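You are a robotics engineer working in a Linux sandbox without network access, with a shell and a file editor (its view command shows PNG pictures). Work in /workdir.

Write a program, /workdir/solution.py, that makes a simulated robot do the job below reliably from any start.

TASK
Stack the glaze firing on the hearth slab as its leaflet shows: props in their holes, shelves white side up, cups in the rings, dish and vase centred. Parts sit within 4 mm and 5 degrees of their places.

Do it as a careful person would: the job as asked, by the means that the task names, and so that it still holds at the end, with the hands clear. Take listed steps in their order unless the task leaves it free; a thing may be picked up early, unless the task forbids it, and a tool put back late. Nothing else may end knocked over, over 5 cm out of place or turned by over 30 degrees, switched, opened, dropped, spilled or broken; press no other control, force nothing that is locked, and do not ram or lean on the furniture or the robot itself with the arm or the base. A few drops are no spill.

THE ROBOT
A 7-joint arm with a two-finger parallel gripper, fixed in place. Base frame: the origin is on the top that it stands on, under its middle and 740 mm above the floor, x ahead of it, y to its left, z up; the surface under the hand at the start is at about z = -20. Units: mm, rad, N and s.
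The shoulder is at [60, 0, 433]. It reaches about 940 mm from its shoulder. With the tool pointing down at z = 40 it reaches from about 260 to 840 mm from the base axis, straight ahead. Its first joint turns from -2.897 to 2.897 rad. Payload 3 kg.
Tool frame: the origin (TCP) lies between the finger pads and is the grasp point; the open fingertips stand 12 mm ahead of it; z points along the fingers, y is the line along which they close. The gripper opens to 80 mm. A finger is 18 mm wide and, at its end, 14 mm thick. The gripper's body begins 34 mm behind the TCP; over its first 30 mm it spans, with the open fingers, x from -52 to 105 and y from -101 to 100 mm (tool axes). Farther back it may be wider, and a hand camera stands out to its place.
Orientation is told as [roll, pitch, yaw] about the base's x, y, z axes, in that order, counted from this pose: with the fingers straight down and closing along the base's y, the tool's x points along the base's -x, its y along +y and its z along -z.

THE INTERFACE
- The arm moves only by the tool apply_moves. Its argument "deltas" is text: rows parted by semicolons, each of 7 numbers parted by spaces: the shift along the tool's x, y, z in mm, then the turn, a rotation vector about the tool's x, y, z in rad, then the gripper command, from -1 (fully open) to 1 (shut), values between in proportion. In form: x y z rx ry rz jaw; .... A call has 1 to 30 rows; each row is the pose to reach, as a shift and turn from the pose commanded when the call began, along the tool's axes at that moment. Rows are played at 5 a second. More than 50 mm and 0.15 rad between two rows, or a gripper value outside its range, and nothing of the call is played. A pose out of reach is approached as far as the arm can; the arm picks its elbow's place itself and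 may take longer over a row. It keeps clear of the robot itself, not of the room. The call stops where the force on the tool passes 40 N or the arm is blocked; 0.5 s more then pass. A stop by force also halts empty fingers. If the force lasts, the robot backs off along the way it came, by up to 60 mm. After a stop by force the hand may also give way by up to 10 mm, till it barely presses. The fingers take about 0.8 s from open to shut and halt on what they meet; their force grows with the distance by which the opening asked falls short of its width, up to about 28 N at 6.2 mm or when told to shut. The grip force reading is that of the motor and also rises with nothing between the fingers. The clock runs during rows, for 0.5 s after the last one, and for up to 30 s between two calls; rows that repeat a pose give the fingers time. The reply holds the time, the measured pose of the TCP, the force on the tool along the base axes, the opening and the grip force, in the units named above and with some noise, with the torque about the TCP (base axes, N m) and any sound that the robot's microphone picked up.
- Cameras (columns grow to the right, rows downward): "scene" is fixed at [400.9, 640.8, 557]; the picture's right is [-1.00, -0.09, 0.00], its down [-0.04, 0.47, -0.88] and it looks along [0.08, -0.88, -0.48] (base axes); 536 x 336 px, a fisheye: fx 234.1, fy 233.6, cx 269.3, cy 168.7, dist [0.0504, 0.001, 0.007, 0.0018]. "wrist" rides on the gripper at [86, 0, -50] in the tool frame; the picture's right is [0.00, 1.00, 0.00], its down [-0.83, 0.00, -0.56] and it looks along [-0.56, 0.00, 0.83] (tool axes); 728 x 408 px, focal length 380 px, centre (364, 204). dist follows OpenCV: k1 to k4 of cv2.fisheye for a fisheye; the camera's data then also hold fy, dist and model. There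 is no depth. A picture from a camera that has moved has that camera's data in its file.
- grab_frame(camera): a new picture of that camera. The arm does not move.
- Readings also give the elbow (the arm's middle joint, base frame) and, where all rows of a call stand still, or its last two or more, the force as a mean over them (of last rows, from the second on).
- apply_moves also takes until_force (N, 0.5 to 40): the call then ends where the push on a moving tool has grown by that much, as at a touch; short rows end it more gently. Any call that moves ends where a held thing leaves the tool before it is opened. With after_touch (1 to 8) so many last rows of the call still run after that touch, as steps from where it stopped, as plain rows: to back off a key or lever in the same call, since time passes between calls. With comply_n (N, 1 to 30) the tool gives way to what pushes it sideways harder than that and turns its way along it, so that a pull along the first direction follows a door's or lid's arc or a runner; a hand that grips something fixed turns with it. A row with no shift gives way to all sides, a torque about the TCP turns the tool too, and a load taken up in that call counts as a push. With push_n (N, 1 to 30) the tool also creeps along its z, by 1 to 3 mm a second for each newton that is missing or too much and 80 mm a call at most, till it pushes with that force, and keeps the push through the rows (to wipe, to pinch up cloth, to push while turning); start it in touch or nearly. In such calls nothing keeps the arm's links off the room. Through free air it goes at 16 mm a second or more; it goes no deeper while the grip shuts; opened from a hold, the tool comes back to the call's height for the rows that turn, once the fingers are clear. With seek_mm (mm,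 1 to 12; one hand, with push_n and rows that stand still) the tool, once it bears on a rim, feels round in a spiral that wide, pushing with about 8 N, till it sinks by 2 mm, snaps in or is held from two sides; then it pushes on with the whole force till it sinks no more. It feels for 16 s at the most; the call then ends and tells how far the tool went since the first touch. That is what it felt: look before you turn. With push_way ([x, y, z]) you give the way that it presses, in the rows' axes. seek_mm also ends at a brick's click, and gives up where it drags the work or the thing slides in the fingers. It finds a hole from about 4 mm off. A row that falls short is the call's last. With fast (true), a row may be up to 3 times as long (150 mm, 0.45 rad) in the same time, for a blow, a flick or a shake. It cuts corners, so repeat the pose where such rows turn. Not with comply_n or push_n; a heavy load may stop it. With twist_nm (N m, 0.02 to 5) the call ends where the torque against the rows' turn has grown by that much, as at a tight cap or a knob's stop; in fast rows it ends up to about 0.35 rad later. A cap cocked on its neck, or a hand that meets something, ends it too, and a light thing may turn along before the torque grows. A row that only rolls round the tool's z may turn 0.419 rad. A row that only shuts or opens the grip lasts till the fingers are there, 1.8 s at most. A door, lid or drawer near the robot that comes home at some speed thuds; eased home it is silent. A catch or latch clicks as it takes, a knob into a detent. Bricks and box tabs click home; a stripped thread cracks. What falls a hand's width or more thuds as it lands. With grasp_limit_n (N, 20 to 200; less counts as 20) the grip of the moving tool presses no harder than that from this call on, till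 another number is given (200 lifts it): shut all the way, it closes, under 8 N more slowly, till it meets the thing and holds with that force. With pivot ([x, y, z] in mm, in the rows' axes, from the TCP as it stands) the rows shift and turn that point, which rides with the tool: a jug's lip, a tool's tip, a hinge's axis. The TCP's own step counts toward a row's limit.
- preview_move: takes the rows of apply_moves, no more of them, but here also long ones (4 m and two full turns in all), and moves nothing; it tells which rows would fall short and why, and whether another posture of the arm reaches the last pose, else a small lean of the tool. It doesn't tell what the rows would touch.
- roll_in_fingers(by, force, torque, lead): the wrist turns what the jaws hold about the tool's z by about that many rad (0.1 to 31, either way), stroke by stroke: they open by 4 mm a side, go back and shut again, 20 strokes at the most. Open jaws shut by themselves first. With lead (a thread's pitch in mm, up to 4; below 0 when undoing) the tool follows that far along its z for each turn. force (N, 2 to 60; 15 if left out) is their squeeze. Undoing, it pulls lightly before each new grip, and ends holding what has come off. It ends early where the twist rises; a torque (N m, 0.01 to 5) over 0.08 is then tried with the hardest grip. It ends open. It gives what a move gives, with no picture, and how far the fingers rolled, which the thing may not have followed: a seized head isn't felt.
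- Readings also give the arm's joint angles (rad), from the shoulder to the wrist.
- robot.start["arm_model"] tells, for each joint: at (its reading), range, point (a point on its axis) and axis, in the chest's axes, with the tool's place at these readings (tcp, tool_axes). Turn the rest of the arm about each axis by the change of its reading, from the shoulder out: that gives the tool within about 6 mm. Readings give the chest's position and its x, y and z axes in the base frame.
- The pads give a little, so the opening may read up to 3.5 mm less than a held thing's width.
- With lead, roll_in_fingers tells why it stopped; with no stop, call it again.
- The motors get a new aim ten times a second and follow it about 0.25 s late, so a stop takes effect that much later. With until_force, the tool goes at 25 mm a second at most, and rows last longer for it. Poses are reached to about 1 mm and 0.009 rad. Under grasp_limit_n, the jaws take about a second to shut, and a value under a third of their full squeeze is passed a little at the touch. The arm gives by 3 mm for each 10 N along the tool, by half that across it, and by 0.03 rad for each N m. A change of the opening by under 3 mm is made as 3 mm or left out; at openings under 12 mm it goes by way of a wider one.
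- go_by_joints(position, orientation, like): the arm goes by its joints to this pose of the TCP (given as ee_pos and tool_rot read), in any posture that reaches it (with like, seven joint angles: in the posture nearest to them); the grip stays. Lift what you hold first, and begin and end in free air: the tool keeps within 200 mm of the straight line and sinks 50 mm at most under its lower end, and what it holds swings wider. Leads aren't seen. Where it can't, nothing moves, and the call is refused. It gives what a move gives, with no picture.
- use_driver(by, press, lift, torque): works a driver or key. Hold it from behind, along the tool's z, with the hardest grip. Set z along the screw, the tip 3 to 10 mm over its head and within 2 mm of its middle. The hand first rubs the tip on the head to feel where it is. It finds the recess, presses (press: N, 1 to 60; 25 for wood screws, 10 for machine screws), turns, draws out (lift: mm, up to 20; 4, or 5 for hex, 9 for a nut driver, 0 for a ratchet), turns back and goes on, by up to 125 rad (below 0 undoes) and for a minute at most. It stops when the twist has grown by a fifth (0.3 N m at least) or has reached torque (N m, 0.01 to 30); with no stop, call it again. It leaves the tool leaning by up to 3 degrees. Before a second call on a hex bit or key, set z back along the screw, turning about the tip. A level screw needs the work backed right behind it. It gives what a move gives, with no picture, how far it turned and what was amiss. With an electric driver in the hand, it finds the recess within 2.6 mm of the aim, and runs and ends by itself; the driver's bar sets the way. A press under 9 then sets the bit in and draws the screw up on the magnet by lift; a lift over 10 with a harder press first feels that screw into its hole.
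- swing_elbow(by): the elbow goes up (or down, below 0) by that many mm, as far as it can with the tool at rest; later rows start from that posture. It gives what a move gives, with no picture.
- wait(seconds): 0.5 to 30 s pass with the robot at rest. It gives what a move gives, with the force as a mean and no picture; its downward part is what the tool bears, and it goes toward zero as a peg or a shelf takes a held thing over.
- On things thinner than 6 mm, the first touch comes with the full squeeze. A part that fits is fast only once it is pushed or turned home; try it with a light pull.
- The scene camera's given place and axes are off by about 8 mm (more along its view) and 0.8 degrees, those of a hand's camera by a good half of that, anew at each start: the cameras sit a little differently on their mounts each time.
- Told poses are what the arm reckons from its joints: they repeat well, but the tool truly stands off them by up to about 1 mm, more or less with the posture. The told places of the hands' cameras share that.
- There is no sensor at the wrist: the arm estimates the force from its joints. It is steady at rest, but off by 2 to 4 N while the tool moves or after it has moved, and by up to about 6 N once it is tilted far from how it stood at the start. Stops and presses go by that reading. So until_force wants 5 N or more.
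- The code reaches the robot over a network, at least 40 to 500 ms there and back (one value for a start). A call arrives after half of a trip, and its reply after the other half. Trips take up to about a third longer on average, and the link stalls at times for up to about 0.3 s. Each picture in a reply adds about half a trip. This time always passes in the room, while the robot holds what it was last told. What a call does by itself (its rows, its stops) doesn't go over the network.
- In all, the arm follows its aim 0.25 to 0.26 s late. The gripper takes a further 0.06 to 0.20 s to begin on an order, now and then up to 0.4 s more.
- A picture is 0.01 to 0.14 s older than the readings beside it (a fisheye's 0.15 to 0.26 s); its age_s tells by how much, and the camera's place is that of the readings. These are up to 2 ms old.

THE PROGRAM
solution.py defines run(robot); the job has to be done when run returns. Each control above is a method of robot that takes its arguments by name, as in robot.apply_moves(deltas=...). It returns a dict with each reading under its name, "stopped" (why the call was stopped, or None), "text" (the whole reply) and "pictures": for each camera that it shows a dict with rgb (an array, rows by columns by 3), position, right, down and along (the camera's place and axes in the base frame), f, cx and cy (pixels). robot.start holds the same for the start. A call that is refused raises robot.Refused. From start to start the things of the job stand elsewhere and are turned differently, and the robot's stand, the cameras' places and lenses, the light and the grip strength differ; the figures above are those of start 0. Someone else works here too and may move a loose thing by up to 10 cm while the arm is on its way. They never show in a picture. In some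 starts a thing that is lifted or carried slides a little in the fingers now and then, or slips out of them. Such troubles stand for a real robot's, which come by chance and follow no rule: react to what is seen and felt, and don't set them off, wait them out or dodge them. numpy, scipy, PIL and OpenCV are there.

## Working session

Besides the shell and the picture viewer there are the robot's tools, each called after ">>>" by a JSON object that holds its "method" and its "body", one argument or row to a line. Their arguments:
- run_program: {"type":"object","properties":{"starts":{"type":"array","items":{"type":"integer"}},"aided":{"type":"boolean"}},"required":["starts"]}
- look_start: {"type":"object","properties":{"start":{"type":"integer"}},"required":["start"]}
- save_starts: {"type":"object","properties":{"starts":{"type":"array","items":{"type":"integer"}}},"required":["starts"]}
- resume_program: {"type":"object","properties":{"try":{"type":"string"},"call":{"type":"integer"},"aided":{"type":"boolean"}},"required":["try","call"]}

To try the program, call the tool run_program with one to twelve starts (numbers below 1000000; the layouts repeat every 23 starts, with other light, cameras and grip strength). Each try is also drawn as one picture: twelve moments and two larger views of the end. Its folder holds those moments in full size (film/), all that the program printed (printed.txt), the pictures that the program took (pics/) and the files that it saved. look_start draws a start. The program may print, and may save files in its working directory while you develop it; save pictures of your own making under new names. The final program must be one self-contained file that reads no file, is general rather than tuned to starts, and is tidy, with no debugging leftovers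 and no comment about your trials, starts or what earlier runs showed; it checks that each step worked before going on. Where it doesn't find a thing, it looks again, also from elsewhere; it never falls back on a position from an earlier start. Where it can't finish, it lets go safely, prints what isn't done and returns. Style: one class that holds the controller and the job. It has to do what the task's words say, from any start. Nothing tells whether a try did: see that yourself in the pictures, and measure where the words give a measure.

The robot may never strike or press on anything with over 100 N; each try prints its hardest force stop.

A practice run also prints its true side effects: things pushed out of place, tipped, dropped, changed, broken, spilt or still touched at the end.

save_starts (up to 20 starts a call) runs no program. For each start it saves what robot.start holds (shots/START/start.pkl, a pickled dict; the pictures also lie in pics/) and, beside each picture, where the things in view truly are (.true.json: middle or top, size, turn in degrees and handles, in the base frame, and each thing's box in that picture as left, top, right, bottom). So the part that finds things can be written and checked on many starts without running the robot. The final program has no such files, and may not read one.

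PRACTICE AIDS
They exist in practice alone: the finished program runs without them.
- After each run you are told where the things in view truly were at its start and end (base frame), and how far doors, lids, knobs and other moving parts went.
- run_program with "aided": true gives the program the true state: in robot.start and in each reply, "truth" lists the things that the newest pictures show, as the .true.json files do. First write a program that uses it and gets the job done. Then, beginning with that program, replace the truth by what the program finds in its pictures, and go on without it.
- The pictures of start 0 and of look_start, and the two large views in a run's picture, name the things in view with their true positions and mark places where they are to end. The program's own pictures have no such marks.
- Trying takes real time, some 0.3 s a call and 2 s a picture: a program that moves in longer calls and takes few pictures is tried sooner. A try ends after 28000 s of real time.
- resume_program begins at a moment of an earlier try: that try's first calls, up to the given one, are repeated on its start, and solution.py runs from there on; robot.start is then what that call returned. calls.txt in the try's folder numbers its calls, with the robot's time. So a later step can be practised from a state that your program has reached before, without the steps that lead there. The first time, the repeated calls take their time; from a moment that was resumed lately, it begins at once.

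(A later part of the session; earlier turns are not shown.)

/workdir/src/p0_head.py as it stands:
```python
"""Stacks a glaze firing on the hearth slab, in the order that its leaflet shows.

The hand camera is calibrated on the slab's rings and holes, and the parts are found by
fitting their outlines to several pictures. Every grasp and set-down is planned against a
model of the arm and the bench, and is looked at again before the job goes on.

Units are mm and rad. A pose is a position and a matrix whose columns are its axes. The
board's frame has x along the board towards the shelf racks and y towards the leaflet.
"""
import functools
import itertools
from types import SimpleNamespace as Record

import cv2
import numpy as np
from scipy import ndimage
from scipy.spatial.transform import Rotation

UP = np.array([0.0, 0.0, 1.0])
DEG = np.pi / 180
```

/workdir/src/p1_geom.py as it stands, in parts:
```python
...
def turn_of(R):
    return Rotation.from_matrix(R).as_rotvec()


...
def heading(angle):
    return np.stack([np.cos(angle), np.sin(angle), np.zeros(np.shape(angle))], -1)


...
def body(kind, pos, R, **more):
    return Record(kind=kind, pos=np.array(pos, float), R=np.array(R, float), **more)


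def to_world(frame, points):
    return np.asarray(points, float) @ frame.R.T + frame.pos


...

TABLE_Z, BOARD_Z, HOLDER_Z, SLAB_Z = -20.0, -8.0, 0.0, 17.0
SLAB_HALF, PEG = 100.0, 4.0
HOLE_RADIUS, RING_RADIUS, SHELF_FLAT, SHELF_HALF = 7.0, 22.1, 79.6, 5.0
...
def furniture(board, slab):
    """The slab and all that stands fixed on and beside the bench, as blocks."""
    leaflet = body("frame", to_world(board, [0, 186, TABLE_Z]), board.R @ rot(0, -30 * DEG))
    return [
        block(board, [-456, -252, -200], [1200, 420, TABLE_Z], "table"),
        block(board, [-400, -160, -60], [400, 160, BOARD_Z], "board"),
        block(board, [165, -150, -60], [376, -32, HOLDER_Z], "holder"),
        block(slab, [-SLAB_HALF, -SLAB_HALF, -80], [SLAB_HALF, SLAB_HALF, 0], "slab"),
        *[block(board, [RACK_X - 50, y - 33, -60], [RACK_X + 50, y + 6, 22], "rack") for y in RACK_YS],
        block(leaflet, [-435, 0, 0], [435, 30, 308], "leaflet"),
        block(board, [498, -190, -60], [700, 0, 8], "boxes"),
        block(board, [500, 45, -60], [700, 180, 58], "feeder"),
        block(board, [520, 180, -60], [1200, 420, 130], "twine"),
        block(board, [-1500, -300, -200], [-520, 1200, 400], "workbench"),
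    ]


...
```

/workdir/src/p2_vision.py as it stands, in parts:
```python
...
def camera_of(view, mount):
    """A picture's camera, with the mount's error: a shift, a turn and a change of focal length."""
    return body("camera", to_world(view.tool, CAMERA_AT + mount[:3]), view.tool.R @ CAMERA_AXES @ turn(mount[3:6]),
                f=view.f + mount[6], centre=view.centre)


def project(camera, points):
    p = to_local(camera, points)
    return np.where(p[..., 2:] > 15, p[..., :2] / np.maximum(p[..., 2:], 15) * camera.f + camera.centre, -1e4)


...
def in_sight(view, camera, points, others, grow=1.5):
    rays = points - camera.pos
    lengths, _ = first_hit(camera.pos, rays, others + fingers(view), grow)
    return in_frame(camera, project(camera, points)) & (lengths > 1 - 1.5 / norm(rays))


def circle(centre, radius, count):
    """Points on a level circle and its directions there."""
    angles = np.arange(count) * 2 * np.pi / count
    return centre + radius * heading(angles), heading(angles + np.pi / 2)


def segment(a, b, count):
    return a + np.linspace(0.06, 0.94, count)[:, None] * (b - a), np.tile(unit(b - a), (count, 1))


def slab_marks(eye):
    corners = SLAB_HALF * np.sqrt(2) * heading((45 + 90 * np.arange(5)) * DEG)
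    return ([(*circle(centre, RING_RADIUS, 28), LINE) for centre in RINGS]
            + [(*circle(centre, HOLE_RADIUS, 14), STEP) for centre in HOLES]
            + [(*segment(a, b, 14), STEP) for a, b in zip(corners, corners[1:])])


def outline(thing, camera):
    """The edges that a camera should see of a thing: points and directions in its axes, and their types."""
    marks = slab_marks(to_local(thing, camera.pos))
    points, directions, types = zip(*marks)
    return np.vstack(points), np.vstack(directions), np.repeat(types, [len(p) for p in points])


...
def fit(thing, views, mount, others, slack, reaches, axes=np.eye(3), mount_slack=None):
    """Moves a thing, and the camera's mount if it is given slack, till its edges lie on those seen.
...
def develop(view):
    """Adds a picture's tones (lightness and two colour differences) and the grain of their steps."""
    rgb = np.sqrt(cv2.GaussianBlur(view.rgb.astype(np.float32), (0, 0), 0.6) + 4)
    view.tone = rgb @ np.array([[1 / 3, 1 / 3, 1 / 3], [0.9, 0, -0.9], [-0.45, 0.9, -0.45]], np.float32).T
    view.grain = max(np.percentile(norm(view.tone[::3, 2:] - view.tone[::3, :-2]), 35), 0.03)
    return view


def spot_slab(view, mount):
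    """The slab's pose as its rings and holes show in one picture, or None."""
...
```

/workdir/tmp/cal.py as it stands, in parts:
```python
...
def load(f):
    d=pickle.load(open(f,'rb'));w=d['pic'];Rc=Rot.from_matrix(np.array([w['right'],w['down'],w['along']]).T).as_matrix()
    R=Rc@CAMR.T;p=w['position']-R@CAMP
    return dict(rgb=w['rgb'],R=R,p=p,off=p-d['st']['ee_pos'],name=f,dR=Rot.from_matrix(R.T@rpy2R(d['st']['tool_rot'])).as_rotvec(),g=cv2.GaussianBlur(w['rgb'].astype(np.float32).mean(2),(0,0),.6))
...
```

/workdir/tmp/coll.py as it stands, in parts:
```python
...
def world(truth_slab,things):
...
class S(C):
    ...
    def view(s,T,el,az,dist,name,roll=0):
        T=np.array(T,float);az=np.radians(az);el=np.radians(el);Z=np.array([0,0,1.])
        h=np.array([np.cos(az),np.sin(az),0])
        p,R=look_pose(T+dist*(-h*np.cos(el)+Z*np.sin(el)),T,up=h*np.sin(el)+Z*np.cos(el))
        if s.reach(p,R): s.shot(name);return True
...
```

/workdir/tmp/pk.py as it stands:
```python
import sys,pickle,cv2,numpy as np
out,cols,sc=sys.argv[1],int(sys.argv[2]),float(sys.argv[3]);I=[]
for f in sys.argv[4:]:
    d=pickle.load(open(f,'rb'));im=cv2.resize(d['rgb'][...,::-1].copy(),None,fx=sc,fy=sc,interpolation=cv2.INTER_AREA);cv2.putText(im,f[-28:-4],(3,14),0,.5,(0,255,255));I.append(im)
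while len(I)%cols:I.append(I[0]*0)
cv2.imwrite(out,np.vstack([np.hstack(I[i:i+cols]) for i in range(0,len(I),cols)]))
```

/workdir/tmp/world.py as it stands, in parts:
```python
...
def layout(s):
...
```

>>> {"method": "run_program", "body": {
  "starts": [14,15,16,17,18,19,20,21,22],
  "aided": true
}}

```text
start 14: the program ran to its end; ended at 51 s after 31 calls; force stops 0; side effects: none; picture: runs/014_start14/film.png
truly, at the start (base frame, mm): tall kiln prop middle [431.0, 139.0, 31.0], turned -52.0 degrees; tall kiln prop middle [521.0, 552.0, -6.0], turned -47.0 degrees; tall kiln prop middle [481.0, 383.0, 31.0], turned -149.0 degrees; glazed sake cup middle [756.0, 218.0, 12.0], turned -103.0 degrees; glazed sake cup middle [785.0, 72.0, 12.0], turned -145.0 degrees; glazed sake cup middle [622.0, 54.0, 12.0], turned -173.0 degrees; kiln shelf middle [302.0, 422.0, 71.0], turned 141.0 degrees; short kiln prop middle [545.0, 511.0, -7.0], turned 135.0 degrees; short kiln prop middle [600.0, 395.0, 19.0], turned -132.0 degrees; short kiln prop middle [613.0, 469.0, -7.0], turned -45.0 degrees; glazed salt dish middle [674.0, 342.0, 7.0], turned -20.0 degrees; kiln shelf middle [242.0, 362.0, 71.0], turned 141.0 degrees; glazed posy vase middle [759.0, -25.0, 33.0], turned -92.0 degrees; shipping label middle [81.0, 601.0, 55.0], turned 135.0 degrees; fern stamp middle [196.0, 653.0, -8.0], turned 131.0 degrees; label feeder middle [54.0, 574.0, 18.0], turned 135.0 degrees
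truly, at the end (base frame, mm): tall kiln prop middle [431.0, 139.0, 31.0], turned -52.0 degrees; tall kiln prop middle [521.0, 552.0, -6.0], turned -47.0 degrees; tall kiln prop middle [481.0, 383.0, 31.0], turned -149.0 degrees; glazed sake cup middle [756.0, 218.0, 12.0], turned -103.0 degrees; glazed sake cup middle [785.0, 72.0, 12.0], turned -145.0 degrees; glazed sake cup middle [622.0, 54.0, 12.0], turned -173.0 degrees; kiln shelf middle [302.0, 422.0, 71.0], turned 141.0 degrees; short kiln prop middle [545.0, 511.0, -7.0], turned 135.0 degrees; short kiln prop middle [600.0, 395.0, 19.0], turned -132.0 degrees; short kiln prop middle [613.0, 469.0, -7.0], turned -45.0 degrees; glazed salt dish middle [674.0, 342.0, 7.0], turned -20.0 degrees; kiln shelf middle [242.0, 362.0, 71.0], turned 141.0 degrees; glazed posy vase middle [759.0, -25.0, 33.0], turned -92.0 degrees; leaflet middle [487.0, -104.0, 113.0], turned 137.0 degrees; hearth slab middle [534.0, 251.0, 5.0], turned 135.0 degrees
2 4 10 real 109 cpu 3

start 15: the program ran to its end; ended at 40 s after 29 calls; force stops 0; side effects: none; picture: runs/014_start15/film.png
truly, at the start (base frame, mm): tall kiln prop middle [639.0, 353.0, 31.0], turned -43.0 degrees; tall kiln prop middle [478.0, 399.0, 31.0], turned -142.0 degrees; tall kiln prop middle [286.0, 621.0, -5.0], turned -139.0 degrees; glazed sake cup middle [791.0, 3.0, 12.0], turned -143.0 degrees; glazed sake cup middle [634.0, -4.0, 12.0], turned 27.0 degrees; glazed sake cup middle [820.0, 261.0, 0.0], turned -40.0 degrees; kiln shelf middle [302.0, 422.0, 71.0], turned 141.0 degrees; short kiln prop middle [534.0, 435.0, 19.0], turned 44.0 degrees; short kiln prop middle [400.0, 299.0, 19.0], turned 149.0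 degrees; short kiln prop middle [343.0, 659.0, -5.0], turned 38.0 degrees; glazed salt dish middle [793.0, 126.0, 7.0], turned 72.0 degrees; kiln shelf middle [242.0, 362.0, 71.0], turned 141.0 degrees; glazed posy vase middle [680.0, 159.0, 33.0], turned -143.0 degrees; leaflet middle [181.0, 209.0, 113.0], turned 135.0 degrees; hearth slab middle [534.0, 251.0, 5.0], turned 135.0 degrees; kiln board middle [537.0, 254.0, 1.0], turned 135.0 degrees
truly, at the end (base frame, mm): tall kiln prop middle [639.0, 353.0, 31.0], turned -43.0 degrees; tall kiln prop middle [478.0, 399.0, 31.0], turned -142.0 degrees; tall kiln prop middle [286.0, 621.0, -5.0], turned -139.0 degrees; glazed sake cup middle [791.0, 3.0, 12.0], turned -143.0 degrees; glazed sake cup middle [634.0, -4.0, 12.0], turned 27.0 degrees; glazed sake cup middle [820.0, 261.0, 0.0], turned -40.0 degrees; kiln shelf middle [302.0, 422.0, 71.0], turned 141.0 degrees; short kiln prop middle [534.0, 435.0, 19.0], turned 44.0 degrees; short kiln prop middle [400.0, 299.0, 19.0], turned 149.0 degrees; short kiln prop middle [343.0, 659.0, -5.0], turned 38.0 degrees; glazed salt dish middle [793.0, 126.0, 7.0], turned 72.0 degrees; kiln shelf middle [242.0, 362.0, 71.0], turned 141.0 degrees; glazed posy vase middle [680.0, 159.0, 33.0], turned -143.0 degrees; leaflet middle [494.0, -106.0, 113.0], turned 133.0 degrees; hearth slab middle [534.0, 251.0, 5.0], turned 135.0 degrees
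1 4 10 real 93 cpu 3

start 16: the program ran to its end; ended at 46 s after 29 calls; force stops 0; side effects: none; picture: runs/014_start16/film.png
truly, at the start (base frame, mm): tall kiln prop middle [443.0, 346.0, 31.0], turned -9.0 degrees; tall kiln prop middle [577.0, 651.0, -7.0], turned -45.0 degrees; tall kiln prop middle [465.0, 475.0, 31.0], turned -49.0 degrees; glazed sake cup middle [815.0, 319.0, 12.0], turned 12.0 degrees; glazed sake cup middle [817.0, 122.0, 12.0], turned 105.0 degrees; glazed sake cup middle [801.0, 32.0, 12.0], turned 78.0 degrees; kiln shelf middle [373.0, 493.0, 71.0], turned 141.0 degrees; short kiln prop middle [425.0, 528.0, 19.0], turned 66.0 degrees; short kiln prop middle [513.0, 429.0, 19.0], turned -128.0 degrees; short kiln prop middle [542.0, 472.0, 19.0], turned 109.0 degrees; glazed salt dish middle [692.0, 183.0, 7.0], turned -108.0 degrees; kiln shelf middle [312.0, 432.0, 71.0], turned 141.0 degrees; glazed posy vase middle [697.0, 68.0, 33.0], turned -27.0 degrees; hearth slab middle [605.0, 322.0, 5.0], turned 135.0 degrees; kiln board middle [608.0, 325.0, 1.0], turned 135.0 degrees; leaflet middle [563.0, -31.0, 113.0], turned 135.0 degrees
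truly, at the end (base frame, mm): tall kiln prop middle [443.0, 346.0, 31.0], turned -9.0 degrees; tall kiln prop middle [577.0, 651.0, -7.0], turned -45.0 degrees; tall kiln prop middle [465.0, 475.0, 31.0], turned -49.0 degrees; glazed sake cup middle [815.0, 319.0, 12.0], turned 12.0 degrees; glazed sake cup middle [817.0, 122.0, 12.0], turned 105.0 degrees; glazed sake cup middle [801.0, 32.0, 12.0], turned 78.0 degrees; kiln shelf middle [373.0, 493.0, 71.0], turned 141.0 degrees; short kiln prop middle [425.0, 528.0, 19.0], turned 66.0 degrees; short kiln prop middle [513.0, 429.0, 19.0], turned -128.0 degrees; short kiln prop middle [542.0, 472.0, 19.0], turned 109.0 degrees; glazed salt dish middle [692.0, 183.0, 7.0], turned -108.0 degrees; kiln shelf middle [312.0, 432.0, 71.0], turned 141.0 degrees; glazed posy vase middle [697.0, 68.0, 33.0], turned -27.0 degrees; leaflet middle [563.0, -31.0, 113.0], turned 135.0 degrees; hearth slab middle [605.0, 322.0, 5.0], turned 135.0 degrees; kiln board middle [608.0, 325.0, 1.0], turned 135.0 degrees
1 4 10 real 102 cpu 3

start 17: the program ran to its end; ended at 57 s after 29 calls; force stops 0; side effects: none; picture: runs/014_start17/film.png
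truly, at the start (base frame, mm): tall kiln prop middle [622.0, 531.0, -7.0], turned -49.0 degrees; tall kiln prop middle [384.0, 291.0, 31.0], turned 140.0 degrees; tall kiln prop middle [397.0, 480.0, 31.0], turned 89.0 degrees; glazed sake cup middle [653.0, 146.0, 12.0], turned -140.0 degrees; glazed sake cup middle [851.0, 181.0, 12.0], turned -105.0 degrees; glazed sake cup middle [826.0, 89.0, 12.0], turned -31.0 degrees; kiln shelf middle [302.0, 493.0, 71.0], turned 141.0 degrees; short kiln prop middle [706.0, 278.0, 19.0], turned 63.0 degrees; short kiln prop middle [596.0, 487.0, 19.0], turned 3.0 degrees; short kiln prop middle [299.0, 707.0, -7.0], turned 44.0 degrees; glazed salt dish middle [651.0, 433.0, 7.0], turned -104.0 degrees; kiln shelf middle [242.0, 433.0, 71.0], turned 141.0 degrees; glazed posy vase middle [659.0, 11.0, 33.0], turned -53.0 degrees; leaflet middle [181.0, 280.0, 113.0], turned 135.0 degrees; hearth slab middle [534.0, 322.0, 5.0], turned 135.0 degrees; kiln board middle [537.0, 325.0, 1.0], turned 135.0 degrees
truly, at the end (base frame, mm): tall kiln prop middle [622.0, 531.0, -7.0], turned -49.0 degrees; tall kiln prop middle [384.0, 291.0, 31.0], turned 140.0 degrees; tall kiln prop middle [397.0, 480.0, 31.0], turned 89.0 degrees; glazed sake cup middle [653.0, 146.0, 12.0], turned -140.0 degrees; glazed sake cup middle [851.0, 181.0, 12.0], turned -105.0 degrees; glazed sake cup middle [826.0, 89.0, 12.0], turned -31.0 degrees; kiln shelf middle [302.0, 493.0, 71.0], turned 141.0 degrees; short kiln prop middle [706.0, 278.0, 19.0], turned 63.0 degrees; short kiln prop middle [596.0, 487.0, 19.0], turned 3.0 degrees; short kiln prop middle [299.0, 707.0, -7.0], turned 44.0 degrees; glazed salt dish middle [651.0,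 433.0, 7.0], turned -104.0 degrees; kiln shelf middle [242.0, 433.0, 71.0], turned 141.0 degrees; glazed posy vase middle [659.0, 11.0, 33.0], turned -53.0 degrees; leaflet middle [479.0, -51.0, 113.0], turned 134.0 degrees; hearth slab middle [534.0, 322.0, 5.0], turned 135.0 degrees
1 4 10 real 118 cpu 3

start 18: the program ran to its end; ended at 48 s after 29 calls; force stops 0; side effects: none; picture: runs/014_start18/film.png
truly, at the start (base frame, mm): tall kiln prop middle [698.0, 315.0, 31.0], turned -32.0 degrees; tall kiln prop middle [354.0, 242.0, 31.0], turned 170.0 degrees; tall kiln prop middle [269.0, 626.0, -7.0], turned -132.0 degrees; glazed sake cup middle [904.0, 78.0, 12.0], turned 22.0 degrees; glazed sake cup middle [832.0, -11.0, 12.0], turned 155.0 degrees; glazed sake cup middle [771.0, -74.0, 12.0], turned 81.0 degrees; kiln shelf middle [302.0, 422.0, 71.0], turned 141.0 degrees; short kiln prop middle [279.0, 535.0, 19.0], turned 175.0 degrees; short kiln prop middle [520.0, 428.0, 19.0], turned -88.0 degrees; short kiln prop middle [450.0, 623.0, -7.0], turned -44.0 degrees; glazed salt dish middle [742.0, 30.0, 7.0], turned -80.0 degrees; kiln shelf middle [242.0, 362.0, 71.0], turned 141.0 degrees; glazed posy vase middle [774.0, 239.0, 33.0], turned 91.0 degrees; leaflet middle [181.0, 209.0, 113.0], turned 135.0 degrees; shipping label middle [81.0, 601.0, 55.0], turned 135.0 degrees; label feeder middle [54.0, 574.0, 18.0], turned 135.0 degrees
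truly, at the end (base frame, mm): tall kiln prop middle [698.0, 315.0, 31.0], turned -32.0 degrees; tall kiln prop middle [354.0, 242.0, 31.0], turned 170.0 degrees; tall kiln prop middle [269.0, 626.0, -7.0], turned -132.0 degrees; glazed sake cup middle [904.0, 78.0, 12.0], turned 22.0 degrees; glazed sake cup middle [832.0, -11.0, 12.0], turned 155.0 degrees; glazed sake cup middle [771.0, -74.0, 12.0], turned 81.0 degrees; kiln shelf middle [302.0, 422.0, 71.0], turned 141.0 degrees; short kiln prop middle [279.0, 535.0, 19.0], turned 175.0 degrees; short kiln prop middle [520.0, 428.0, 19.0], turned -88.0 degrees; short kiln prop middle [450.0, 623.0, -7.0], turned -44.0 degrees; glazed salt dish middle [742.0, 30.0, 7.0], turned -80.0 degrees; kiln shelf middle [242.0, 362.0, 71.0], turned 141.0 degrees; glazed posy vase middle [774.0, 239.0, 33.0], turned 91.0 degrees; leaflet middle [492.0, -102.0, 113.0], turned 135.0 degrees; bag sealer cord middle [1078.0, -107.0, 124.0]; hearth slab middle [534.0, 251.0, 5.0], turned 135.0 degrees
1 4 10 real 108 cpu 3

start 19: the program ran to its end; ended at 48 s after 29 calls; force stops 0; side effects: none; picture: runs/014_start19/film.png
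truly, at the start (base frame, mm): tall kiln prop middle [400.0, 240.0, 31.0], turned 24.0 degrees; tall kiln prop middle [539.0, 532.0, 31.0], turned -27.0 degrees; tall kiln prop middle [275.0, 606.0, 31.0], turned 137.0 degrees; glazed sake cup middle [805.0, 64.0, 12.0], turned 84.0 degrees; glazed sake cup middle [746.0, 148.0, 12.0], turned -77.0 degrees; glazed sake cup middle [829.0, 330.0, 0.0], turned -40.0 degrees; kiln shelf middle [302.0, 493.0, 71.0], turned 141.0 degrees; short kiln prop middle [431.0, 414.0, 19.0], turned 106.0 degrees; short kiln prop middle [566.0, 487.0, 19.0], turned -6.0 degrees; short kiln prop middle [361.0, 735.0, 0.0], turned 85.0 degrees; glazed salt dish middle [689.0, 7.0, 7.0], turned -10.0 degrees; kiln shelf middle [242.0, 432.0, 71.0], turned 141.0 degrees; glazed posy vase middle [904.0, 175.0, 33.0], turned 88.0 degrees; leaflet middle [181.0, 280.0, 113.0], turned 135.0 degrees; hearth slab middle [534.0, 322.0, 5.0], turned 135.0 degrees; kiln board middle [537.0, 325.0, 1.0], turned 135.0 degrees
truly, at the end (base frame, mm): tall kiln prop middle [400.0, 240.0, 31.0], turned 24.0 degrees; tall kiln prop middle [539.0, 532.0, 31.0], turned -27.0 degrees; tall kiln prop middle [275.0, 606.0, 31.0], turned 137.0 degrees; glazed sake cup middle [805.0, 64.0, 12.0], turned 84.0 degrees; glazed sake cup middle [746.0, 148.0, 12.0], turned -77.0 degrees; glazed sake cup middle [829.0, 330.0, 0.0], turned -40.0 degrees; kiln shelf middle [302.0, 493.0, 71.0], turned 141.0 degrees; short kiln prop middle [431.0, 414.0, 19.0], turned 106.0 degrees; short kiln prop middle [566.0, 487.0, 19.0], turned -6.0 degrees; short kiln prop middle [361.0, 735.0, 0.0], turned 85.0 degrees; glazed salt dish middle [689.0, 7.0, 7.0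], turned -10.0 degrees; kiln shelf middle [242.0, 432.0, 71.0], turned 141.0 degrees; glazed posy vase middle [904.0, 175.0, 33.0], turned 88.0 degrees; leaflet middle [477.0, -49.0, 113.0], turned 132.0 degrees; hearth slab middle [534.0, 322.0, 5.0], turned 135.0 degrees
1 4 10 real 106 cpu 3

start 20: the program ran to its end; ended at 42 s after 29 calls; force stops 0; side effects: none; picture: runs/014_start20/film.png
truly, at the start (base frame, mm): tall kiln prop middle [532.0, 520.0, 31.0], turned 30.0 degrees; tall kiln prop middle [311.0, 568.0, 31.0], turned 22.0 degrees; tall kiln prop middle [286.0, 401.0, 31.0], turned 142.0 degrees; glazed sake cup middle [662.0, 491.0, 0.0], turned -55.0 degrees; glazed sake cup middle [666.0, 278.0, 12.0], turned 0.0 degrees; glazed sake cup middle [768.0, 136.0, 12.0], turned 18.0 degrees; kiln shelf middle [231.0, 563.0, 71.0], turned 141.0 degrees; short kiln prop middle [488.0, 581.0, 5.0], turned 41.0 degrees; short kiln prop middle [431.0, 545.0, 19.0], turned -167.0 degrees; short kiln prop middle [431.0, 696.0, -7.0], turned 135.0 degrees; glazed salt dish middle [617.0, 65.0, 7.0], turned 129.0 degrees; kiln shelf middle [171.0, 503.0, 71.0], turned 141.0 degrees; glazed posy vase middle [524.0, 139.0, 33.0], turned 54.0 degrees; hearth slab middle [463.0, 392.0, 5.0], turned 135.0 degrees; kiln board middle [467.0, 396.0, 1.0], turned 135.0 degrees; leaflet middle [422.0, 40.0, 113.0], turned 135.0 degrees
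truly, at the end (base frame, mm): tall kiln prop middle [532.0, 520.0, 31.0], turned 30.0 degrees; tall kiln prop middle [311.0, 568.0, 31.0], turned 22.0 degrees; tall kiln prop middle [286.0, 401.0, 31.0], turned 142.0 degrees; glazed sake cup middle [662.0, 491.0, 0.0], turned -55.0 degrees; glazed sake cup middle [666.0, 278.0, 12.0], turned 0.0 degrees; glazed sake cup middle [768.0, 136.0, 12.0], turned 18.0 degrees; kiln shelf middle [231.0, 563.0, 71.0], turned 141.0 degrees; short kiln prop middle [488.0, 581.0, 5.0], turned 41.0 degrees; short kiln prop middle [431.0, 545.0, 19.0], turned -167.0 degrees; short kiln prop middle [431.0, 696.0, -7.0], turned 135.0 degrees; glazed salt dish middle [617.0, 65.0, 7.0], turned 129.0 degrees; kiln shelf middle [171.0, 503.0, 71.0], turned 141.0 degrees; glazed posy vase middle [524.0, 139.0, 33.0], turned 54.0 degrees; leaflet middle [422.0, 40.0, 113.0], turned 135.0 degrees; bag sealer cord middle [1007.0, 35.0, 124.0]; hearth slab middle [463.0, 392.0, 5.0], turned 135.0 degrees
1 4 10 real 99 cpu 3

start 21: the program ran to its end; ended at 45 s after 29 calls; force stops 0; side effects: none; picture: runs/014_start21/film.png
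truly, at the start (base frame, mm): tall kiln prop middle [515.0, 506.0, 31.0], turned -75.0 degrees; tall kiln prop middle [651.0, 435.0, 31.0], turned 17.0 degrees; tall kiln prop middle [402.0, 424.0, 5.0], turned 137.0 degrees; glazed sake cup middle [671.0, 128.0, 12.0], turned 135.0 degrees; glazed sake cup middle [696.0, 47.0, 12.0], turned 118.0 degrees; glazed sake cup middle [762.0, 144.0, 12.0], turned 136.0 degrees; kiln shelf middle [302.0, 493.0, 71.0], turned 141.0 degrees; short kiln prop middle [563.0, 586.0, -7.0], turned -44.0 degrees; short kiln prop middle [467.0, 679.0, -7.0], turned 131.0 degrees; short kiln prop middle [287.0, 634.0, 19.0], turned -13.0 degrees; glazed salt dish middle [729.0, 375.0, 3.0], turned -87.0 degrees; kiln shelf middle [242.0, 432.0, 71.0], turned 141.0 degrees; glazed posy vase middle [892.0, 190.0, 33.0], turned 166.0 degrees; leaflet middle [480.0, -43.0, 113.0], turned 134.0 degrees; hearth slab middle [534.0, 322.0, 5.0], turned 135.0 degrees
truly, at the end (base frame, mm): tall kiln prop middle [515.0, 506.0, 31.0], turned -75.0 degrees; tall kiln prop middle [651.0, 435.0, 31.0], turned 17.0 degrees; tall kiln prop middle [402.0, 424.0, 5.0], turned 137.0 degrees; glazed sake cup middle [671.0, 128.0, 12.0], turned 135.0 degrees; glazed sake cup middle [696.0, 47.0, 12.0], turned 118.0 degrees; glazed sake cup middle [762.0, 144.0, 12.0], turned 136.0 degrees; kiln shelf middle [302.0, 493.0, 71.0], turned 141.0 degrees; short kiln prop middle [563.0, 586.0, -7.0], turned -44.0 degrees; short kiln prop middle [467.0, 679.0, -7.0], turned 131.0 degrees; short kiln prop middle [287.0, 634.0, 19.0], turned -13.0 degrees; glazed salt dish middle [729.0, 375.0, 3.0], turned -87.0 degrees; kiln shelf middle [242.0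, 432.0, 71.0], turned 141.0 degrees; glazed posy vase middle [892.0, 190.0, 33.0], turned 166.0 degrees; leaflet middle [480.0, -43.0, 113.0], turned 134.0 degrees; hearth slab middle [534.0, 322.0, 5.0], turned 135.0 degrees
1 4 10 real 98 cpu 3

start 22: the program ran to its end; ended at 38 s after 29 calls; force stops 0; side effects: none; picture: runs/014_start22/film.png
truly, at the start (base frame, mm): tall kiln prop middle [401.0, 252.0, 31.0], turned 29.0 degrees; tall kiln prop middle [277.0, 634.0, -7.0], turned 44.0 degrees; tall kiln prop middle [350.0, 508.0, 26.0], turned 29.0 degrees; glazed sake cup middle [672.0, 377.0, 12.0], turned 136.0 degrees; glazed sake cup middle [781.0, 97.0, 12.0], turned -165.0 degrees; glazed sake cup middle [814.0, 248.0, 12.0], turned -30.0 degrees; kiln shelf middle [337.0, 457.0, 71.0], turned 141.0 degrees; short kiln prop middle [587.0, 537.0, -5.0], turned -46.0 degrees; short kiln prop middle [486.0, 405.0, 19.0], turned 102.0 degrees; short kiln prop middle [372.0, 701.0, -7.0], turned -142.0 degrees; glazed salt dish middle [730.0, 206.0, 7.0], turned 111.0 degrees; kiln shelf middle [277.0, 397.0, 71.0], turned 141.0 degrees; glazed posy vase middle [783.0, -55.0, 33.0], turned -26.0 degrees; hearth slab middle [569.0, 286.0, 5.0], turned 135.0 degrees; kiln board middle [573.0, 290.0, 1.0], turned 135.0 degrees; leaflet middle [217.0, 245.0, 113.0], turned 135.0 degrees
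truly, at the end (base frame, mm): tall kiln prop middle [401.0, 252.0, 31.0], turned 29.0 degrees; tall kiln prop middle [277.0, 634.0, -7.0], turned 44.0 degrees; tall kiln prop middle [350.0, 508.0, 26.0], turned 29.0 degrees; glazed sake cup middle [672.0, 377.0, 12.0], turned 136.0 degrees; glazed sake cup middle [781.0, 97.0, 12.0], turned -165.0 degrees; glazed sake cup middle [814.0, 248.0, 12.0], turned -30.0 degrees; kiln shelf middle [337.0, 457.0, 71.0], turned 141.0 degrees; short kiln prop middle [587.0, 537.0, -5.0], turned -46.0 degrees; short kiln prop middle [486.0, 405.0, 19.0], turned 102.0 degrees; short kiln prop middle [372.0, 701.0, -7.0], turned -142.0 degrees; glazed salt dish middle [730.0, 206.0, 7.0], turned 111.0 degrees; kiln shelf middle [277.0, 397.0, 71.0], turned 141.0 degrees; glazed posy vase middle [783.0, -55.0, 33.0], turned -26.0 degrees; leaflet middle [515.0, -91.0, 113.0], turned 136.0 degrees; hearth slab middle [569.0, 286.0, 5.0], turned 135.0 degrees
1 4 10 real 85 cpu 3
```

```bash
cd /workdir; cat >> tmp/world.py <<'EOF'
def load_view(f):
    d=pickle.load(open(f,'rb'))
    return develop(Record(rgb=d['rgb'],tool=body('tool',d['pos'],d['R']),width=d['width'],f=380.4,centre=np.array([363.5,203.5]),truth=d.get('truth'),name=f))
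def survey_views(s):
    return [load_view(f) for f in sorted(glob.glob(f'/workdir/runs/01[234]_start{s}/v*.pkl'))][-14:]
EOF
cat > tmp/t10.py <<'EOF'
from world import *
out={}
for s in range(23):
    V=survey_views(s);b,sl,P=layout(s);t=time.time()
    r=spot_slab(V[1],np.zeros(7));m=np.zeros(7)
    ms=(8,8,10,.012,.012,.012,2)
    f=fit(r,V[:4],m,[],(10,10,.05,.001,.001,.03),(12,8,5,3,2),mount_slack=ms)
    g=fit(f.thing,V,f.mount,P[-2:],(10,10,.05,.001,.001,.03),(2,1.5,1),mount_slack=ms)
    per=np.array([(lambda h:h.thing.pos-g.thing.pos)(fit(g.thing,[v],g.mount,[],(3,3,3,.001,.001,.01),(1.5,1))) for v in V[:4]])
    print(s,g.mount[:3],g.mount[3:6]*1000,'%.1f'%g.mount[6],'slab',g.thing.pos-sl.pos,turn_of(g.thing.R@sl.R.T)*1000,'share %.2f'%g.share,'per',np.abs(per).max(0),'%.1fs'%(time.time()-t))
    out[s]=(g.mount,g.thing.pos,g.thing.R)
pickle.dump(out,open('tmp/mounts.pkl','wb'))
EOF
python3 tmp/t10.py
```

```text
0 [ 7.14 -3.7  -0.13] [-1.43 -4.43  3.28] -0.4 slab [-0.28  0.45 -0.01] [0.37 0.31 1.38] share 0.90 per [0.21 0.24 0.2 ] 0.7s
1 [-5.59  3.46  9.01] [ 2.86 -4.67 -3.19] 1.4 slab [-0.51  0.42 -0.01] [0.04 0.05 1.78] share 0.88 per [0.24 0.19 0.14] 0.6s
2 [-6.57  4.88  7.54] [-0.92 -0.34  7.65] 0.0 slab [-0.14 -0.16  0.  ] [-0.37  0.73  0.31] share 0.84 per [0.25 0.4  0.47] 0.6s
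3 [ 4.98 -1.25 -3.57] [ 4.89 -2.05  0.81] -1.1 slab [1.12 0.06 0.  ] [-0.33 -1.02 -0.71] share 0.88 per [0.14 0.24 0.12] 0.6s
4 [ 1.33 -0.   -6.91] [-7.06  2.77 -1.45] -0.1 slab [ 0.47  0.61 -0.01] [ 0.28 -0.27  0.1 ] share 0.87 per [0.15 0.22 0.14] 0.6s
5 [-0.43 -7.07 -0.9 ] [-2.23  2.1   1.34] 0.3 slab [-0.24 -0.44 -0.01] [-0.28  0.14  0.45] share 0.88 per [0.12 0.21 0.25] 0.6s
6 [1.37 5.49 4.86] [-2.08  2.74 -0.52] 0.3 slab [ 0.35 -0.   -0.  ] [ 0.37 -0.32 -0.32] share 0.86 per [0.23 0.12 0.18] 0.6s
7 [-2.03  2.47  9.13] [ 3.97 -0.21  0.19] 0.5 slab [ 0.04 -0.28 -0.  ] [-0.15  0.37 -0.17] share 0.88 per [0.13 0.24 0.4 ] 0.6s
8 [ 0.81  1.94 -9.54] [ 0.26 -2.13 -4.36] -0.1 slab [ 0.4   0.5  -0.02] [-0.22 -0.35 -0.08] share 0.87 per [0.2  0.17 0.09] 0.6s
9 [ 5.03  0.96 -8.08] [ 2.74 -1.36 -6.8 ] 0.2 slab [-0.81 -0.45 -0.01] [ 0.27  0.56 -0.28] share 0.84 per [0.48 0.3  0.3 ] 0.6s
10 [ 1.86 -1.7  -4.18] [-5.87  2.4  -6.6 ] -0.7 slab [ 0.46 -0.03 -0.  ] [-0.3  -0.1   0.17] share 0.84 per [0.39 0.48 0.62] 0.6s
11 [ 4.51 -3.36 -0.68] [ 8.93  4.75 -2.13] 0.0 slab [-0.08 -0.01 -0.01] [-0.04  0.27  0.37] share 0.88 per [0.23 0.44 0.18] 0.7s
12 [ 6.63  4.52 -5.87] [ 4.05 -0.67 -3.51] 0.3 slab [ 0.15 -0.17 -0.01] [-0.09 -0.11 -0.56] share 0.85 per [0.22 0.27 0.16] 0.6s
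13 [ 7.52 -1.46 -5.25] [-2.05 13.52 -0.57] -0.5 slab [ 0.65 -0.   -0.01] [ 0.62 -0.16  0.05] share 0.85 per [0.31 0.35 0.44] 0.6s
14 [ 1.39  5.62 -1.61] [-5.22  1.33  1.28] 0.7 slab [ 0.25 -0.51 -0.  ] [-0.1   0.23 -0.57] share 0.88 per [0.16 0.19 0.22] 0.6s
15 [ 3.44 -1.55 -4.13] [  1.54   6.73 -15.65] 0.3 slab [ 0.75 -0.57 -0.01] [-0.55 -0.49 17.21] share 0.46 per [0.34 0.29 0.4 ] 0.6s
16 [-2.05 -4.42 -3.18] [ 6.54 -1.3   2.9 ] -0.2 slab [ 0.95 -0.34  0.  ] [-0.45 -0.1  -2.23] share 0.86 per [0.18 0.16 0.3 ] 0.6s
17 [ 2.01 -0.21 -3.04] [ 2.6  -2.95  4.67] 0.0 slab [ 0.83 -0.47 -0.01] [ 0.07 -0.65 -1.17] share 0.89 per [0.32 0.19 0.34] 0.6s
18 [-1.68 -0.47 -4.39] [1.06 3.1  9.33] 0.4 slab [-0.64  0.11  0.  ] [0.15 0.64 1.56] share 0.78 per [0.24 0.17 0.29] 0.6s
19 [ 5.2  -0.31 -5.46] [0.41 3.12 7.9 ] 1.0 slab [-0.18 -0.62 -0.01] [-0.23  0.49 -0.52] share 0.87 per [0.14 0.2  0.29] 0.6s
20 [-7.17  0.24 14.21] [ 1.42  2.91 -2.43] 1.5 slab [ 0.72 -0.86 -0.01] [ 0.23  0.01 -1.72] share 0.86 per [0.11 0.17 0.23] 0.6s
21 [3.31 2.41 2.96] [-4.57 -2.76 -6.46] -1.5 slab [ 0.28 -0.89  0.  ] [0.02 0.86 0.43] share 0.79 per [0.19 0.11 0.26] 0.6s
22 [-4.86 -0.78  9.65] [14.84  6.22  1.57] -0.7 slab [ 0.31  0.4  -0.01] [ 0.09 -0.   -0.81] share 0.83 per [0.91 0.4  0.24] 0.6s
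```

```bash
cd /workdir; cat >> tmp/world.py <<'EOF'
def draw(view,mount,things=(),res=None,sc=1):
    im=cv2.resize(view.rgb[...,::-1].copy(),None,fx=sc,fy=sc,interpolation=cv2.INTER_CUBIC);c=camera_of(view,mount)
    dot=lambda p,col:cv2.circle(im,tuple(np.clip((p+.5)*sc*8-4,-1e5,1e5).astype(int).tolist()),8,col,-1,cv2.LINE_AA,3)
    for t in things:
        P=to_world(t,outline(t,c)[0])
        for p in project(c,P[in_sight(view,c,P,[o for o in things if o is not t])]):dot(p,(0,0,255))
    if res:
        for e in res.edges:
            if e.view is view:
                for p,w in zip(e.pixels,e.weight): dot(p,(0,255,0) if w>.5 else (255,0,0))
    return im
def sheet(I,cols,out='/workdir/tmp/m1.png',sc=1):
    I=[cv2.resize(i,None,fx=sc,fy=sc,interpolation=cv2.INTER_AREA) for i in I]
    while len(I)%cols:I.append(I[0]*0)
    cv2.imwrite(out,np.vstack([np.hstack(I[i:i+cols]) for i in range(0,len(I),cols)]))
EOF
cat > tmp/t11.py <<'EOF'
from world import *
s=15
V=survey_views(s);b,sl,P=layout(s)
r=spot_slab(V[1],np.zeros(7));m=np.zeros(7);ms=(8,8,10,.012,.012,.012,2);print(r.pos-sl.pos,turn_of(r.R@sl.R.T))
R=(12,8,5,3,2,2,2,2)
for k in range(1,9):
    g=fit(r,V[:4],m,[],(10,10,.05,.001,.001,.03),R[:k],mount_slack=ms)
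    print(g.mount[:3],g.mount[3:6]*1000,'%.1f'%g.mount[6],'slab',g.thing.pos-sl.pos,turn_of(g.thing.R@sl.R.T)*1000,'share %.2f'%g.share)
sheet([draw(v,g.mount,[g.thing],g) for v in V[:4]],2)
EOF
python3 tmp/t11.py
```

```text
[3.02 2.26 0.  ] [0. 0. 0.]
[ 3.18 -0.94 -4.01] [ 2.22  4.04 -7.67] -0.4 slab [ 0.7  -0.62 -0.  ] [-0.19  0.13  8.51] share 0.73
[ 3.09 -1.61 -3.99] [  2.5    7.02 -12.75] -0.3 slab [ 0.73 -0.65 -0.  ] [-0.21 -0.03 14.35] share 0.88
[ 3.12 -2.12 -3.97] [  2.22   9.37 -17.64] -0.2 slab [ 0.73 -0.63 -0.  ] [-0.28 -0.18 19.88] share 0.88
[ 3.17 -2.39 -3.96] [  1.96  10.68 -20.57] -0.1 slab [ 0.72 -0.62 -0.  ] [-0.35 -0.3  23.16] share 0.88
[ 3.19 -2.35 -3.93] [  1.89  10.49 -20.43] -0.1 slab [ 0.72 -0.61 -0.  ] [-0.3  -0.29 22.95] share 0.88
[ 3.19 -2.36 -3.93] [  1.89  10.5  -20.44] -0.1 slab [ 0.72 -0.61 -0.  ] [-0.3  -0.29 22.97] share 0.88
[ 3.19 -2.36 -3.93] [  1.88  10.5  -20.44] -0.1 slab [ 0.72 -0.61 -0.  ] [-0.3  -0.29 22.97] share 0.88
[ 3.19 -2.35 -3.93] [  1.89  10.5  -20.43] -0.1 slab [ 0.72 -0.61 -0.  ] [-0.3  -0.29 22.95] share 0.88
```

View /workdir/tmp/m1.png

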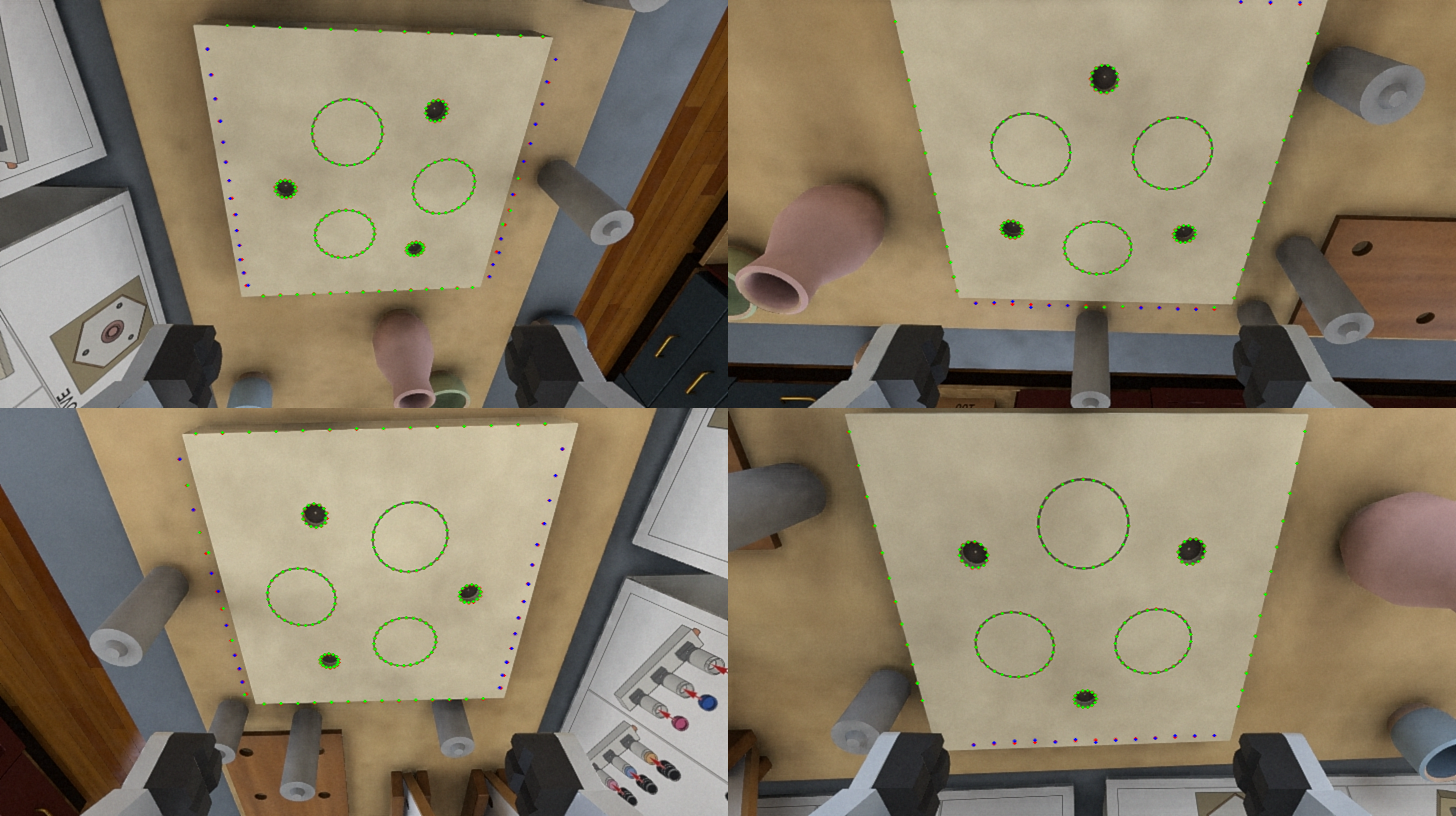

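```bash
cd /workdir; cat > tmp/t11.py <<'EOF'
from world import *
import world
M=pickle.load(open('tmp/mounts.pkl','rb'))
def measure(a,b,n,z,reach=8,starts=(2,4,5,7,8,11,14)):
    # edge from a to b (board xy) at height z; offset along n
    out=[]
    for s in starts:
        m,p,R=M[s];world.outline=lambda t,c:(*segment(np.r_[a,z-17.],np.r_[b,z-17.],30),np.zeros(30))
        ax=R@np.array([np.r_[n,0],np.r_[-n[1],n[0],0],UP]).T
        r=fit(body('slab',p,R),VV[s],m,[],(10,.01,3,.0001,.0001,.0001),(reach,4,2,1.5),axes=ax)
        out.append(np.r_[((r.thing.pos-p)@ax)[[0,2]],r.share])
    print(a,b,np.median(out,0),np.std(out,0))
VV={s:survey_views(s) for s in(2,4,5,7,8,11,14)}
measure([-90,104],[90,104],[0,1],17,3);measure([-90,-96],[90,-96],[0,1],17,3);measure([100,-90],[100,90],[1,0],17,3);measure([-100,-90],[-100,90],[1,0],17,3)
measure([-390,160],[150,160],[0,1],-8);measure([-390,-160],[390,-160],[0,1],-8);measure([400,-150],[400,150],[1,0],-8);measure([-400,-150],[-400,150],[1,0],-8)
measure([170,-32],[370,-32],[0,1],0,4);measure([170,-150],[370,-150],[0,1],0,4);measure([165,-145],[165,-35],[1,0],0,4);measure([376,-145],[376,-35],[1,0],0,4)
measure([-440,-252],[440,-252],[0,1],-20);measure([-456,-240],[-456,150],[1,0],-20);measure([457,-240],[457,150],[1,0],-20)
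EOF
python3 tmp/t11.py
```

```text
[-90, 104] [90, 104] [ 1.1  -0.03  1.  ] [0.17 0.37 0.  ]
[-90, -96] [90, -96] [ 0.87 -0.32  1.  ] [0.13 0.13 0.  ]
[100, -90] [100, 90] [ 0.06 -0.25  0.97] [0.07 0.08 0.02]
[-100, -90] [-100, 90] [-0.1 -0.3  1. ] [0.05 0.05 0.  ]
[-390, 160] [150, 160] [-0.44 -0.4   0.97] [0.51 0.74 0.04]
[-390, -160] [390, -160] [-0.43 -1.61  0.9 ] [0.18 0.25 0.05]
[400, -150] [400, 150] [-0.33 -0.73  0.93] [0.19 0.22 0.02]
[-400, -150] [-400, 150] [ 0.4  -0.32  0.91] [0.22 0.33 0.11]
[170, -32] [370, -32] [ 1.89 -1.63  0.89] [0.12 0.34 0.04]
[170, -150] [370, -150] [-0.87 -3.69  0.95] [0.4  0.43 0.04]
[165, -145] [165, -35] [-0.24 -2.29  0.94] [0.14 0.13 0.06]
[376, -145] [376, -35] [-0.87 -2.07  0.92] [0.65 0.73 0.04]
[-440, -252] [440, -252] [ 0.15 -0.65  0.51] [2.25 2.3  0.1 ]
[-456, -240] [-456, 150] [ 1.16 -0.75  0.95] [0.27 0.4  0.04]
[457, -240] [457, 150] [ 0.84 -0.16  0.95] [0.17 0.33 0.03]
```

```bash
cd /workdir; python3 - <<'EOF'
p='/workdir/src/p1_geom.py';s=open(p).read()
s=s.replace("-20.0, -8.0, 0.0, 17.0","-20.0, -8.0, -2.0, 17.0").replace("SLAB_HALF, PEG = 100.0, 4.0","SLAB_CORNERS = np.array([(100, 105, 0), (-100, 105, 0), (-100, -95, 0), (100, -95, 0)], float)\nPEG = 4.0")
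s=s.replace("[376, -32, HOLDER_Z]","[375, -30, HOLDER_Z]").replace("[-SLAB_HALF, -SLAB_HALF, -80], [SLAB_HALF, SLAB_HALF, 0]","SLAB_CORNERS[2] - 80 * UP, SLAB_CORNERS[0]")
open(p,'w').write(s)
p='/workdir/src/p2_vision.py';s=open(p).read()
s=s.replace("    corners = SLAB_HALF * np.sqrt(2) * heading((45 + 90 * np.arange(5)) * DEG)\n","").replace("zip(corners, corners[1:])","zip(SLAB_CORNERS, np.roll(SLAB_CORNERS, 1, 0))")
open(p,'w').write(s)
EOF
sed -i 's/f=fit(r,V\[:4\],m,\[\],(10,10,.05,.001,.001,.03),(12,8,5,3,2),mount_slack=ms)/f=fit(r,V[:4],m,[],(10,10,.05,.001,.001,.003),(12,8,5,3),mount_slack=(8,8,10,.003,.003,.003,.3))/; s/(2,1.5,1),mount/(6,4,2.5,1.5,1),mount/' tmp/t10.py; python3 tmp/t10.py | cut -c1-150;  python3 tmp/pk.py tmp/m1.png 3 0.8 runs/010_start0/v0{02,03,05,10,11,14,15,17,42,43,50,46}*.pkl
```

```text
0 [ 7.04 -3.69 -0.09] [-1.17 -4.43  3.16] -0.5 slab [-0.29  0.44 -0.01] [0.12 0.68 1.49] share 1.00 per [0.19 0.26 0.13] 0.6s
1 [-5.67  3.48  9.21] [ 2.7  -4.71 -3.15] 1.2 slab [-0.51  0.42 -0.01] [-0.21  0.33  1.78] share 0.99 per [0.26 0.16 0.23] 0.6s
2 [-6.57  4.89  7.48] [-0.81 -0.35  7.53] 0.1 slab [-0.15 -0.17  0.  ] [-1.18  1.51  0.45] share 0.97 per [0.28 0.42 0.51] 0.6s
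3 [ 5.06 -1.25 -3.57] [ 4.59 -2.05  0.84] -0.9 slab [1.13 0.07 0.01] [-0.34 -0.77 -0.65] share 0.99 per [0.16 0.2  0.17] 0.6s
4 [ 1.4   0.02 -6.91] [-7.32  2.75 -1.41] -0.0 slab [ 0.47  0.6  -0.01] [ 0.22 -0.09  0.02] share 0.99 per [0.2  0.23 0.07] 0.6s
5 [-0.33 -7.04 -0.92] [-2.56  2.03  1.31] 0.4 slab [-0.23 -0.44 -0.01] [-0.56  0.52  0.46] share 0.99 per [0.12 0.17 0.3 ] 0.6s
6 [1.32 5.51 4.9 ] [-2.03  2.71 -0.64] 0.3 slab [ 0.33 -0.02 -0.  ] [ 0.31 -0.2  -0.06] share 0.99 per [0.2  0.12 0.16] 0.6s
7 [-1.91  2.45  9.01] [ 3.75 -0.17  0.13] 0.7 slab [ 0.04 -0.28  0.  ] [-0.46  0.89  0.09] share 1.00 per [0.09 0.22 0.37] 0.6s
8 [ 0.8   1.95 -9.5 ] [ 0.2  -2.14 -4.34] -0.1 slab [ 0.4   0.5  -0.02] [-0.35 -0.07 -0.08] share 0.99 per [0.24 0.19 0.13] 0.6s
9 [ 4.9   0.99 -8.  ] [ 2.94 -1.42 -7.15] 0.2 slab [-0.79 -0.43 -0.01] [-0.16  1.08  0.11] share 0.96 per [0.38 0.3  0.31] 0.7s
10 [ 1.97 -1.72 -4.41] [-5.88  2.46 -6.57] -0.4 slab [ 0.47 -0.01 -0.  ] [-0.59  0.17  0.22] share 0.95 per [0.41 0.47 0.52] 0.6s
11 [ 4.52 -3.34 -0.64] [ 8.76  4.71 -2.13] -0.0 slab [-0.1  -0.04 -0.02] [-0.36  0.55  0.4 ] share 1.00 per [0.22 0.47 0.2 ] 0.6s
12 [ 6.6   4.49 -5.75] [ 3.86 -0.61 -3.53] 0.2 slab [ 0.13 -0.18 -0.01] [-0.52  0.43 -0.42] share 0.98 per [0.28 0.23 0.23] 0.6s
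13 [ 7.23 -1.55 -4.9 ] [-2.05 13.79 -0.52] -1.0 slab [ 0.66  0.   -0.01] [ 0.71 -0.05 -0.02] share 0.98 per [0.3  0.26 0.33] 0.6s
14 [ 1.46  5.64 -1.6 ] [-5.54  1.33  1.26] 0.7 slab [ 0.23 -0.53 -0.  ] [-0.47  0.69 -0.53] share 0.99 per [0.15 0.23 0.27] 0.6s
15 [ 3.53  0.53 -4.17] [ 1.37 -3.32 -0.22] 0.4 slab [ 0.88 -0.4  -0.01] [-0.61 -0.4  -1.1 ] share 0.95 per [0.56 0.94 0.22] 0.6s
16 [-1.94 -4.41 -3.09] [ 5.9  -1.27  2.86] -0.1 slab [ 0.94 -0.36  0.  ] [-0.71  0.06 -1.86] share 0.96 per [0.22 0.21 0.27] 0.6s
17 [ 2.03 -0.27 -2.95] [ 2.32 -2.83  4.72] 0.0 slab [ 0.84 -0.47 -0.  ] [-0.23 -0.6  -1.06] share 1.00 per [0.32 0.16 0.27] 0.7s
18 [-1.48 -0.33 -4.5 ] [0.63 2.6  9.47] 0.9 slab [-0.73  0.08  0.  ] [-0.23  0.91  1.24] share 0.91 per [0.35 0.2  0.27] 0.7s
19 [ 5.32 -0.31 -5.54] [0.09 3.14 7.83] 1.2 slab [-0.2  -0.64 -0.01] [-0.65  1.03 -0.41] share 0.99 per [0.14 0.22 0.32] 0.6s
20 [-7.16  0.26 14.25] [ 1.23  2.82 -2.33] 1.4 slab [ 0.71 -0.86 -0.01] [-0.    0.31 -1.9 ] share 0.96 per [0.09 0.21 0.23] 0.7s
21 [3.34 2.39 2.82] [-4.43 -2.66 -6.09] -1.3 slab [ 0.25 -0.9   0.  ] [-0.47  1.3   0.07] share 0.91 per [0.23 0.1  0.26] 0.6s
22 [-4.84 -0.8   9.61] [14.86  6.27  1.86] -0.7 slab [ 0.31  0.41 -0.01] [-0.21  0.29 -0.89] share 0.95 per [0.91 0.41 0.21] 0.6s
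```

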